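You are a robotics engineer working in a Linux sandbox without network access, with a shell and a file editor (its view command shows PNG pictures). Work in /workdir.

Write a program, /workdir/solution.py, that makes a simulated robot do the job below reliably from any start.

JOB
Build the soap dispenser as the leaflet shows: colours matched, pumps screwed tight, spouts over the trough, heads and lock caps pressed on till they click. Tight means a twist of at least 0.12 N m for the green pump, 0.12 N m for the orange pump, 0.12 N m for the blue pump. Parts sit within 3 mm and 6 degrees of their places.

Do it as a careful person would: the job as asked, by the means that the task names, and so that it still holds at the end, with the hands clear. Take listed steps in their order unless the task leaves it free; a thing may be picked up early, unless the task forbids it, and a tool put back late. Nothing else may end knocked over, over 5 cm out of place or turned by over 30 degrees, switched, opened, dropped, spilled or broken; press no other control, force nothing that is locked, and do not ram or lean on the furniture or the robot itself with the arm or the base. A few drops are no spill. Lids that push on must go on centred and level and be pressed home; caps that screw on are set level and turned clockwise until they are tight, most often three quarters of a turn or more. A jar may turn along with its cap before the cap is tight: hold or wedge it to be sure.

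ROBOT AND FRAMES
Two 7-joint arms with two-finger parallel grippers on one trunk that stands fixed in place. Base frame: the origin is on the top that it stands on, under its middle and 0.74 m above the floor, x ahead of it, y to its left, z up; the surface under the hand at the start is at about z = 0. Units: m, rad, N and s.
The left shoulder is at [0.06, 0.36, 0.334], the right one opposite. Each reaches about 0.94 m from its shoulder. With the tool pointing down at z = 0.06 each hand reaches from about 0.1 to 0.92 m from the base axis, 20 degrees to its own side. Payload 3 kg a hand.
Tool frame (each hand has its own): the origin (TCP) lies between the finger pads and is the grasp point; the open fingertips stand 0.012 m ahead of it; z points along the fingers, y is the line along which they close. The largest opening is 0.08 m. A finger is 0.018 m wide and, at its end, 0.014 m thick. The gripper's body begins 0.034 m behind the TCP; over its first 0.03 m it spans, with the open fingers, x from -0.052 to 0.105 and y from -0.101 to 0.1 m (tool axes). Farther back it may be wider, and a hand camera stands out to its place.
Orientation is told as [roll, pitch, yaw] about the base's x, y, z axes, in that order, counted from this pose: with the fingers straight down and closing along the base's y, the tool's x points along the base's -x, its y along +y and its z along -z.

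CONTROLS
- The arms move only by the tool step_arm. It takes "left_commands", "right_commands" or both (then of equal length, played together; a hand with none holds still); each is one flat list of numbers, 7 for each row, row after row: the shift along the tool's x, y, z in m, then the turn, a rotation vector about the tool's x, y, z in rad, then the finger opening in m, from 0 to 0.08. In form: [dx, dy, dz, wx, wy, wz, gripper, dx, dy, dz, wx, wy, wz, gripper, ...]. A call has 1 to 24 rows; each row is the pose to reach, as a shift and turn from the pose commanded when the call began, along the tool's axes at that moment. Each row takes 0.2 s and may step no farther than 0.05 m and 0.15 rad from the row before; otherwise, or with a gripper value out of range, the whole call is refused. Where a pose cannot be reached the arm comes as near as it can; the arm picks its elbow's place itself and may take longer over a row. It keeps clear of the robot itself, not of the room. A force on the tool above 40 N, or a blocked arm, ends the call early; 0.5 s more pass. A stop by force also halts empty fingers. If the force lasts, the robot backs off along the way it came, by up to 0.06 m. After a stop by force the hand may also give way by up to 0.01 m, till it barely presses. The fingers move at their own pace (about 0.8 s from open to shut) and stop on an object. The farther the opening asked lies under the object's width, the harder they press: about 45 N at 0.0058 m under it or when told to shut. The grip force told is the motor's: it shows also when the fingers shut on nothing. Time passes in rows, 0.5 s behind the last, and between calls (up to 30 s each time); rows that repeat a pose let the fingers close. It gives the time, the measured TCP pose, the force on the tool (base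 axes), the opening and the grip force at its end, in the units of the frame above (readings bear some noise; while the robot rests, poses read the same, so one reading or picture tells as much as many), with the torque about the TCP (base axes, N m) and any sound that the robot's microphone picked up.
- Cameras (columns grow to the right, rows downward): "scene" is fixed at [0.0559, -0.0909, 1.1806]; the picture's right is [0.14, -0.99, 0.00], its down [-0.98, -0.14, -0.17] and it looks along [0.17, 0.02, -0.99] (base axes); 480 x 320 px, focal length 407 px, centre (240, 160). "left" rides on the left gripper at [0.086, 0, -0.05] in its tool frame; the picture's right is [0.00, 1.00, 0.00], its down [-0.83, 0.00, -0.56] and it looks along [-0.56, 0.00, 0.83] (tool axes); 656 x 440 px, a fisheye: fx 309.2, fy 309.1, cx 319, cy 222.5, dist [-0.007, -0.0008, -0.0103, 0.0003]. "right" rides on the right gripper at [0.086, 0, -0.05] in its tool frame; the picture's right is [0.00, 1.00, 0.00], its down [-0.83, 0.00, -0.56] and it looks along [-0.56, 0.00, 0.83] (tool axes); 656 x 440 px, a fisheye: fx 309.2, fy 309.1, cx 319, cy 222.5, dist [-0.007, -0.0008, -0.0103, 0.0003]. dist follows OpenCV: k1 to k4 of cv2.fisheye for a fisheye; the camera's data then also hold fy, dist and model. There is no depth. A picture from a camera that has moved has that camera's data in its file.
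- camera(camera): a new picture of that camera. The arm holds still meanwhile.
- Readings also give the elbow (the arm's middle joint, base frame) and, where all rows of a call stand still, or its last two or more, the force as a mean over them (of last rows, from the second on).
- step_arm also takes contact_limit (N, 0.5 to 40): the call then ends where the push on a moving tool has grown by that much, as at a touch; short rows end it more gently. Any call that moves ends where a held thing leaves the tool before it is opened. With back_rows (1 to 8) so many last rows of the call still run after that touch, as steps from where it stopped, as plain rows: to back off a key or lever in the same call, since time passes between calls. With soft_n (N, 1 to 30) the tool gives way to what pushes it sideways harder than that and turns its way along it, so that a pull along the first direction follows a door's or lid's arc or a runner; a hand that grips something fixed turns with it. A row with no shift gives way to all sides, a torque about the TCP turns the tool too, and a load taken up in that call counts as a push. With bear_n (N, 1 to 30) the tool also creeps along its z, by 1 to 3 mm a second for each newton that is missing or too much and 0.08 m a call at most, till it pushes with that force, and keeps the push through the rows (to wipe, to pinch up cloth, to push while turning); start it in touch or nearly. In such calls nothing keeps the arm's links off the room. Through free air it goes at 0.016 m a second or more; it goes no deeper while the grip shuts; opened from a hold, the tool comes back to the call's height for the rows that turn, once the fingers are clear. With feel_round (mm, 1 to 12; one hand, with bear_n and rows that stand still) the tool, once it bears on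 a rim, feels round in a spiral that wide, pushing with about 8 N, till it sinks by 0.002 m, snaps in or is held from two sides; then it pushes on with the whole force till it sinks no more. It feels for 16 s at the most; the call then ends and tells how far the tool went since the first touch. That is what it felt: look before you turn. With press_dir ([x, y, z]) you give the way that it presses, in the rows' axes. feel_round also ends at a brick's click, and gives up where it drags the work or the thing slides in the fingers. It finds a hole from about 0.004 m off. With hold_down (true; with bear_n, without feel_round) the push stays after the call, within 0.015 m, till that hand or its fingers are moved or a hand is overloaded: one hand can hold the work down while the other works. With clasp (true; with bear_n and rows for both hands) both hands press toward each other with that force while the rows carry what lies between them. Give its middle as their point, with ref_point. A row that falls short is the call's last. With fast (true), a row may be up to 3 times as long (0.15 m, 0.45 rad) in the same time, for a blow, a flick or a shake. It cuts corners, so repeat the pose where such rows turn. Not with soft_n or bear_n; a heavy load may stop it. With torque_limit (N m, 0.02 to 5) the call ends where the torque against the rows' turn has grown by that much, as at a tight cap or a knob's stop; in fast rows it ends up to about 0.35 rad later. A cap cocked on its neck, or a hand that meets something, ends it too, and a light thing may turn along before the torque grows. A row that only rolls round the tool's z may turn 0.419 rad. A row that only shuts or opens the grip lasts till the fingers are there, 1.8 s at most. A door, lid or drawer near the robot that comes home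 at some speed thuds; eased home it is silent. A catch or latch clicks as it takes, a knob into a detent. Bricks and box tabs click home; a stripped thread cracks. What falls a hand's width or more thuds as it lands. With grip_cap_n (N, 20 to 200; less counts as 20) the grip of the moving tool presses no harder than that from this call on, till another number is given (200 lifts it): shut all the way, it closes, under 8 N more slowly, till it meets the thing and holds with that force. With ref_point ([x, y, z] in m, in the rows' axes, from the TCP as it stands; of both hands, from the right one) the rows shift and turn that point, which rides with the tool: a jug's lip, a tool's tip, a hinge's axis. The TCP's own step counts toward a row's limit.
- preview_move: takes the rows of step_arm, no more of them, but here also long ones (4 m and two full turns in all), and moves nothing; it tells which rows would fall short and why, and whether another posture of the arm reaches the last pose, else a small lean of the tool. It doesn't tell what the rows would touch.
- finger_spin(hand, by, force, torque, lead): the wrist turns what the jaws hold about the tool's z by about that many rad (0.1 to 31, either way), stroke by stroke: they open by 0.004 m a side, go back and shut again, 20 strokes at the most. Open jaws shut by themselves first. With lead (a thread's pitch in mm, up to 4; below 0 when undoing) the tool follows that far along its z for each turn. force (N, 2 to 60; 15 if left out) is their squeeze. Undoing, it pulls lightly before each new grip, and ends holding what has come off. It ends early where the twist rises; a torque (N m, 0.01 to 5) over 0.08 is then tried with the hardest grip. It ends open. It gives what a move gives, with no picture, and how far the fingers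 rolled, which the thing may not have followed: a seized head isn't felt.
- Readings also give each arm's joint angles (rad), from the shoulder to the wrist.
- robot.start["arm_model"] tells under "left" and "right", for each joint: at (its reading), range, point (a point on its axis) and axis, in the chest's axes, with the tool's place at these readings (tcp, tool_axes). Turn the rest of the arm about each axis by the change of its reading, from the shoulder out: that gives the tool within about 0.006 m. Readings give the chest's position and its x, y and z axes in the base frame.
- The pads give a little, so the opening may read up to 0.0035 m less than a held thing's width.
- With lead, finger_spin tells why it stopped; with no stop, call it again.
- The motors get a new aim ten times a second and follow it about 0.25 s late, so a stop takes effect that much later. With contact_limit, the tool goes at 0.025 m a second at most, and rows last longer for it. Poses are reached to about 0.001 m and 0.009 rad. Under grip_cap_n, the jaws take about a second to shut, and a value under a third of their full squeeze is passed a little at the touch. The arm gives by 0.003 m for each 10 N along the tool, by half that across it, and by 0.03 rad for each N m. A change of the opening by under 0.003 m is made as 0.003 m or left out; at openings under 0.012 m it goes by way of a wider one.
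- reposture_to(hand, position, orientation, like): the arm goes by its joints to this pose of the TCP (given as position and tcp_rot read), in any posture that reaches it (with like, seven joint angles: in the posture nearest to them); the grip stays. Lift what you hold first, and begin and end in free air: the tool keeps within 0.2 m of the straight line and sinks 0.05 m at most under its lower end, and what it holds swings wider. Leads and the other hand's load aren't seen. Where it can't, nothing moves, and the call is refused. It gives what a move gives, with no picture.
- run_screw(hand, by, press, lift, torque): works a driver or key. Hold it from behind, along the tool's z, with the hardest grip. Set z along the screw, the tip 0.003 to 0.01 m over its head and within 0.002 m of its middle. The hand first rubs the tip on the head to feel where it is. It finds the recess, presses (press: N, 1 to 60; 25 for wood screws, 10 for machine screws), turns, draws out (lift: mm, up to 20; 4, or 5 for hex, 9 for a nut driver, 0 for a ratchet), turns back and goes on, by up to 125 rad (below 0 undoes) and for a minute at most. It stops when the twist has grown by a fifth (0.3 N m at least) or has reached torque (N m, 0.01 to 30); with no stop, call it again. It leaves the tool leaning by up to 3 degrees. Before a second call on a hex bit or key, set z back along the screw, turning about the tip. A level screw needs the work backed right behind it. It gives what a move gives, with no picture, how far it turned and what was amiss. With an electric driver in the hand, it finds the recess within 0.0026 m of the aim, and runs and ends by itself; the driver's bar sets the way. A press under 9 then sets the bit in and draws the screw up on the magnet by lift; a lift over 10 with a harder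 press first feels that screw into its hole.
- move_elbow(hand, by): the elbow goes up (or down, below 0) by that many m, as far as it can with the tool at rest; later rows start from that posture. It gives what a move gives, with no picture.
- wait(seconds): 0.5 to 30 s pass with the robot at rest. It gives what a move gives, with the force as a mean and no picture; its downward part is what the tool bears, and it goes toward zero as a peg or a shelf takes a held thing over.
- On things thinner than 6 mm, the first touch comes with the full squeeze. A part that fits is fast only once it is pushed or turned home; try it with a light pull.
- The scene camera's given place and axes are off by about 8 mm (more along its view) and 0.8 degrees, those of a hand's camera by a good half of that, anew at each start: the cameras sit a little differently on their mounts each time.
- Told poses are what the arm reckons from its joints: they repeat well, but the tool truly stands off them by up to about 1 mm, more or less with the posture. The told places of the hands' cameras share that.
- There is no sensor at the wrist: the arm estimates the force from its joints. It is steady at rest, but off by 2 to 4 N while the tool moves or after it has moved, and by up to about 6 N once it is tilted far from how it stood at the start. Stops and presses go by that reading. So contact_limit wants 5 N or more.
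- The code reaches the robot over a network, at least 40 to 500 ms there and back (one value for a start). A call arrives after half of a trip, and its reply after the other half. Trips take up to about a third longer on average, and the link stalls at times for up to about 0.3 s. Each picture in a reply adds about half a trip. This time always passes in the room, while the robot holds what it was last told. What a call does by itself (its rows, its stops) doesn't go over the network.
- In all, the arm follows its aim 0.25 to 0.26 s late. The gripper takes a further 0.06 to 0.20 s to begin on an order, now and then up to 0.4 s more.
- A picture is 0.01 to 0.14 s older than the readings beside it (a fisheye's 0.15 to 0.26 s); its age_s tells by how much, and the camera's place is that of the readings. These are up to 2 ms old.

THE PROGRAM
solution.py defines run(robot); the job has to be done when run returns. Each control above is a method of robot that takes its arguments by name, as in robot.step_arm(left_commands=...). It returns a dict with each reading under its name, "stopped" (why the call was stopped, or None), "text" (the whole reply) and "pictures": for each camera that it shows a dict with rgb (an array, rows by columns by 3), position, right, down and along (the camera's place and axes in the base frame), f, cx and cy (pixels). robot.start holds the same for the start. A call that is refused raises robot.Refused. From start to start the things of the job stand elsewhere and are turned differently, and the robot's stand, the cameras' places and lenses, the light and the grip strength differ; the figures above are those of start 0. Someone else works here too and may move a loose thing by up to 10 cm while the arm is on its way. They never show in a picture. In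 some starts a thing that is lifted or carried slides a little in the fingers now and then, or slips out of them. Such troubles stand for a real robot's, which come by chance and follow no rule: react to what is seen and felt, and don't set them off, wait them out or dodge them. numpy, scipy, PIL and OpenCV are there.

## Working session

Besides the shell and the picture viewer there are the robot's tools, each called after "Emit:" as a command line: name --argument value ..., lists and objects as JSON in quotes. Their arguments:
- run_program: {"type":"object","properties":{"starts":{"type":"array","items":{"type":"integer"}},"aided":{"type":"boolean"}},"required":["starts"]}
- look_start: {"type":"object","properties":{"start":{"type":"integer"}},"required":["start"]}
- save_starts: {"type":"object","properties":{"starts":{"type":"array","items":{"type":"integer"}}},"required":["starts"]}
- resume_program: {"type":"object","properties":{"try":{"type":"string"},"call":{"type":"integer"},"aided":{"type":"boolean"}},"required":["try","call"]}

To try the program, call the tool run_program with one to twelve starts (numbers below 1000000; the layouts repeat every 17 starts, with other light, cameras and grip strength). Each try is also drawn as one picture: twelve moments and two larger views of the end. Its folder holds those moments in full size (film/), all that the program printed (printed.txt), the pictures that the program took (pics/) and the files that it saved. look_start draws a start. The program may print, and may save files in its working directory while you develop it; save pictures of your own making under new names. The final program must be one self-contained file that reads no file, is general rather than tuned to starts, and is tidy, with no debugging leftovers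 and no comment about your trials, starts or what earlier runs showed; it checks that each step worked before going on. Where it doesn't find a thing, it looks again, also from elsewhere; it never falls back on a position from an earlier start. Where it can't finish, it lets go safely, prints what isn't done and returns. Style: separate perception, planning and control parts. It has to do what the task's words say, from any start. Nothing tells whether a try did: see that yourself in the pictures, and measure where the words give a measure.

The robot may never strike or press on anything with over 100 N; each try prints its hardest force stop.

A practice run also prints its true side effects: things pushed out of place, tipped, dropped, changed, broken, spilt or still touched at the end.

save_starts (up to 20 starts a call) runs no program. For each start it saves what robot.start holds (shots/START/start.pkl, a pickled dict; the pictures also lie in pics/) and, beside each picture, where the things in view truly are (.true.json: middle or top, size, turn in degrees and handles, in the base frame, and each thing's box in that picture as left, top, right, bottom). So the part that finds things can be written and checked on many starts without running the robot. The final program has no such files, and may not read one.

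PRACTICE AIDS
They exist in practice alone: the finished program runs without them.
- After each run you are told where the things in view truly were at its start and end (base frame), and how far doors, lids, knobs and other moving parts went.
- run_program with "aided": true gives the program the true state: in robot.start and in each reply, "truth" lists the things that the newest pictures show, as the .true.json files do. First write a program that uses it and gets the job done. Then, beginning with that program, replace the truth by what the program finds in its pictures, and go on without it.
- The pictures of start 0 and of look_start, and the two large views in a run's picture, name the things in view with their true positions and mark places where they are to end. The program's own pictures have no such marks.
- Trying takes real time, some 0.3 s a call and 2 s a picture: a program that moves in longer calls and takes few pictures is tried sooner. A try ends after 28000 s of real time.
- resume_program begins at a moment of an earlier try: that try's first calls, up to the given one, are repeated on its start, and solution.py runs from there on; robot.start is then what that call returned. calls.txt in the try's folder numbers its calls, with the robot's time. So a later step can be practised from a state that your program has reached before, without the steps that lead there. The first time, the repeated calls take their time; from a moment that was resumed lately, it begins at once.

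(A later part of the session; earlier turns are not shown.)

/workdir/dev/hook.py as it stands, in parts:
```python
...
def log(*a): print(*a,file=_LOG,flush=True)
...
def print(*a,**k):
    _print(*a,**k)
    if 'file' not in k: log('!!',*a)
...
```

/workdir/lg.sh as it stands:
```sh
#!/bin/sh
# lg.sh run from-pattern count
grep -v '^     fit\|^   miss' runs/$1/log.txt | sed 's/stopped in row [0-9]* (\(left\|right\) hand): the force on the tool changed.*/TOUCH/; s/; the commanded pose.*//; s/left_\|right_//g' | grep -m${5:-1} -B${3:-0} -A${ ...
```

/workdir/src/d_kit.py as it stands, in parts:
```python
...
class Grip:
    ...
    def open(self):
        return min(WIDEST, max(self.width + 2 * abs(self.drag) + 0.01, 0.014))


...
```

```bash
cd /workdir && cat > t52.py <<'E'
import re,sys,glob
for f in sorted(glob.glob(f'runs/{sys.argv[1]}*/log.txt')):
    out=None
    for l in open(f):
        if ' screw ' in l and l.startswith('=='): out=[f.split('/')[1][4:],l.split()[3][:2]]
        m=re.match(r' +stroke (\w+) Tz (\S+) -> (\S+)',l)
        if m and out is not None: out.append(('' if m[1]=='True' else '!')+f'{float(m[3])*100:.0f}')
        m=re.match(r' +test Tz (\S+) -> (\S+) lag (\S+)',l)
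        if m and out is not None: out.append(f'[{float(m[2])*100:.0f}]')
        if 'screwed' in l: print(' '.join(out)); out=None
E
python3 t52.py 029; grep -h 'passed its limit' runs/029*/log.txt runs/03[0-2]*/log.txt | cut -c1-220; cat runs/029_start36/printed.txt | tail -30 | cut -c1-250
```

```text
start36 gr 23 3 -2 14 -4 -7 !-2 [17] !-23 [22] !4 [17] !-11 [8] !-6 [15] !-15 [20] !6 [2] !-8 [7] !13 [11] !-10 [16] !-11 [18] !-7 [25]
start38 gr -9 -1 -16 !-2 [-7] !-7 [-2] 1 -11 !-6 [13] !-11 [-3] !-15 [3] !-3 [26]
start38 or !-12 [-16] !-10 [-18] -12 1 -11 -20 !-2 [-10] -12 !-16 [-4] !-18 [4] !-13 [4] !-18 [16]
start38 bl -10 !-4 [-8] !-12 [-4] -8 7 -6 -14 -9 !-11 [3]
start42 gr 16 !45 [26] !26 [28] 26 23 28 29 !25 [44] !19 [53] !17 [74]
start42 or 12 24 !23 [21] !29 [19] !27 [22] 36 43 !29 [27] 24 !36 [51]
start42 bl 37 40 10 32 !36 [26] 37 21 !29 [59]
start43 gr 0 -7 1 -1 7 !2 [-17] !9 [3] 20 !0 [0] !-12 [12] !-10 [26] !-6 [28]
start43 or -3 -1 8 2 !4 [0] -7 !13 [9] 27 !-9 [3] !-5 [23] !-2 [22] !-12 [51]
start43 bl -7 10 8 8 10 !-7 [-5] !-6 [-14] !14 [-9] !2 [19] !-10 [27] !-2 [40]
     t=552.4 z=83.1 F=[ 1.4  1.  -1.3] Tz=0.07 w=0.0457  stopped in row 8 (right hand): the force on the tool passed its limit at 40 N (the readings are from after the stop); the commanded pose is now the me 
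     t=430.4 z=175.6 F=[0.3 0.9 0.9] Tz=0.22 w=0.0557  stopped in row 7 (left hand): the force on the tool passed its limit at 40 N (the readings are from after the stop); the commanded pose is now the mea 
orange pump: it turns without getting tight
orange pump: it turns without getting tight
orange pump: it turns without getting tight
orange pump: it turns without getting tight
orange pump: it turns without getting tight
orange pump: it turns without getting tight
orange pump: it turns without getting tight
not done: orange pump, blue pump, green pump head, orange pump head, blue pump head
```

```bash
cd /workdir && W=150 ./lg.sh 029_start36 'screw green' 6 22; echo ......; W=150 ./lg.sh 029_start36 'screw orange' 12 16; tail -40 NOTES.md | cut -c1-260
```

```text
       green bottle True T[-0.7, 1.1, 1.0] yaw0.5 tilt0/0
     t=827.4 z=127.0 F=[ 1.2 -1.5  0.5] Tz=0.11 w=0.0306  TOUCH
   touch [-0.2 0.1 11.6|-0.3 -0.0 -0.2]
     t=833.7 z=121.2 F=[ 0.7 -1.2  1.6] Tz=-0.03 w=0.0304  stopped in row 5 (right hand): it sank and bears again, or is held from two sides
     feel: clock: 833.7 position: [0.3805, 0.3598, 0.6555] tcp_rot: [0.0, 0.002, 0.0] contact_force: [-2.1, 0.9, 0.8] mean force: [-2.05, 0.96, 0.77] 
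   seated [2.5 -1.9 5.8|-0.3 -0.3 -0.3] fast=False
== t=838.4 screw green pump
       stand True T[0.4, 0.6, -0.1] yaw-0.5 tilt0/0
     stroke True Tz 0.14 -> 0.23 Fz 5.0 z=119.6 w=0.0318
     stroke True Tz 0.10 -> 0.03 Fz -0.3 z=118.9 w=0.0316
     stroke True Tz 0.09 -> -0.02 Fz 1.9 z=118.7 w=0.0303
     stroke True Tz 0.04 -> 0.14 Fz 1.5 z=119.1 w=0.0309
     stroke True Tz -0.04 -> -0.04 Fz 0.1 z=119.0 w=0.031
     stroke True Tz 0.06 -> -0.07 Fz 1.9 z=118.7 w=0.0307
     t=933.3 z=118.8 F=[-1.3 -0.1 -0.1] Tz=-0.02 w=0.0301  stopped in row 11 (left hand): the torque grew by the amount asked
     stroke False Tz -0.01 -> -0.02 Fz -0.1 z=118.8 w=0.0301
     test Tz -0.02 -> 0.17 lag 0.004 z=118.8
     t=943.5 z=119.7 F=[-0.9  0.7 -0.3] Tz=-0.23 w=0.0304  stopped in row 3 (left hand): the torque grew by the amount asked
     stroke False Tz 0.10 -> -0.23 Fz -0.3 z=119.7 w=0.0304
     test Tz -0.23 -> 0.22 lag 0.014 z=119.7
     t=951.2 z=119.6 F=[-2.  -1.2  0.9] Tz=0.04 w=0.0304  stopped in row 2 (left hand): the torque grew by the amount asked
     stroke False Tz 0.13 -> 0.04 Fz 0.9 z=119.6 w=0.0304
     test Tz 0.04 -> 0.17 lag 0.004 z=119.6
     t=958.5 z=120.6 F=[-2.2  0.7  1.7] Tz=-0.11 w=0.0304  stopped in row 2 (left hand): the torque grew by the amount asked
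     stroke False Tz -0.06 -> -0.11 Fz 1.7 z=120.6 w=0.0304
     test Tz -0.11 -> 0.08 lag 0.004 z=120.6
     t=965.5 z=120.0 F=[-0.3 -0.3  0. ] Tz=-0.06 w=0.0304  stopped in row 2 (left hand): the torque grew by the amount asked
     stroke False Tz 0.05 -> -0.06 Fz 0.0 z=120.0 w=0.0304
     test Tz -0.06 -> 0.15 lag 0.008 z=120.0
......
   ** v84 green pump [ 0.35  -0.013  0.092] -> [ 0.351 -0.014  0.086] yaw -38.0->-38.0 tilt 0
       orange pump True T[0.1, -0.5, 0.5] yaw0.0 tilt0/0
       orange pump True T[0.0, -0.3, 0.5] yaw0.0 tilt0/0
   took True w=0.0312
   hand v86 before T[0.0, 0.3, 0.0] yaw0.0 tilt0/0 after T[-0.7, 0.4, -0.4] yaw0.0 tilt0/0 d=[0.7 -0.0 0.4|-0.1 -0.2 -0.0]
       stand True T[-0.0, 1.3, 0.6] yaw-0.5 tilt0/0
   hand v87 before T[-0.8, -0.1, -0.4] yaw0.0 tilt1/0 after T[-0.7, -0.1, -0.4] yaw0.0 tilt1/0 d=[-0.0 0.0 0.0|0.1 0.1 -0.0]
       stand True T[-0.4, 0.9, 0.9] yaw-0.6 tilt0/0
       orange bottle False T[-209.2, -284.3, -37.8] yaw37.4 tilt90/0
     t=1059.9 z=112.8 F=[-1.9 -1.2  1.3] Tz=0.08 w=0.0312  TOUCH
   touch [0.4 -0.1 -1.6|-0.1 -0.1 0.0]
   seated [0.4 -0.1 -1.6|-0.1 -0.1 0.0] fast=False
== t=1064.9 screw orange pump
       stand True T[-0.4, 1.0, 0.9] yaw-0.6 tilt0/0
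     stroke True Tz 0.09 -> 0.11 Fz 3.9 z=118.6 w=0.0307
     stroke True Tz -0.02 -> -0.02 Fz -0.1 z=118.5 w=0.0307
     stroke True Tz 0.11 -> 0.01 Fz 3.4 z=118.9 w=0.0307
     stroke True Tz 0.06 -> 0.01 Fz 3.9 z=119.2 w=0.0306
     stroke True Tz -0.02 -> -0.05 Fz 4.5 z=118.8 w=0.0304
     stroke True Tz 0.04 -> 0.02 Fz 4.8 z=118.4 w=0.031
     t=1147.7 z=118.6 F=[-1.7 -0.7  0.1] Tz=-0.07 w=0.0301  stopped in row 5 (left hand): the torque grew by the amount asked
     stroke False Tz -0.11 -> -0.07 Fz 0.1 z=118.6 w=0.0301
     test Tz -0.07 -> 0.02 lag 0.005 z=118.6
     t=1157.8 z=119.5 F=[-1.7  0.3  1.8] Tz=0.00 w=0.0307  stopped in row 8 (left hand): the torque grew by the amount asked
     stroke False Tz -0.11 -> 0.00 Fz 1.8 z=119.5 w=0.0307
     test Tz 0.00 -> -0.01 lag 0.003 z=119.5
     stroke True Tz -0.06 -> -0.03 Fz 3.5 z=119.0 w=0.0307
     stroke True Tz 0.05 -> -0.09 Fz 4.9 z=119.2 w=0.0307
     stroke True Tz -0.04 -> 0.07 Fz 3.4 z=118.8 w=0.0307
```

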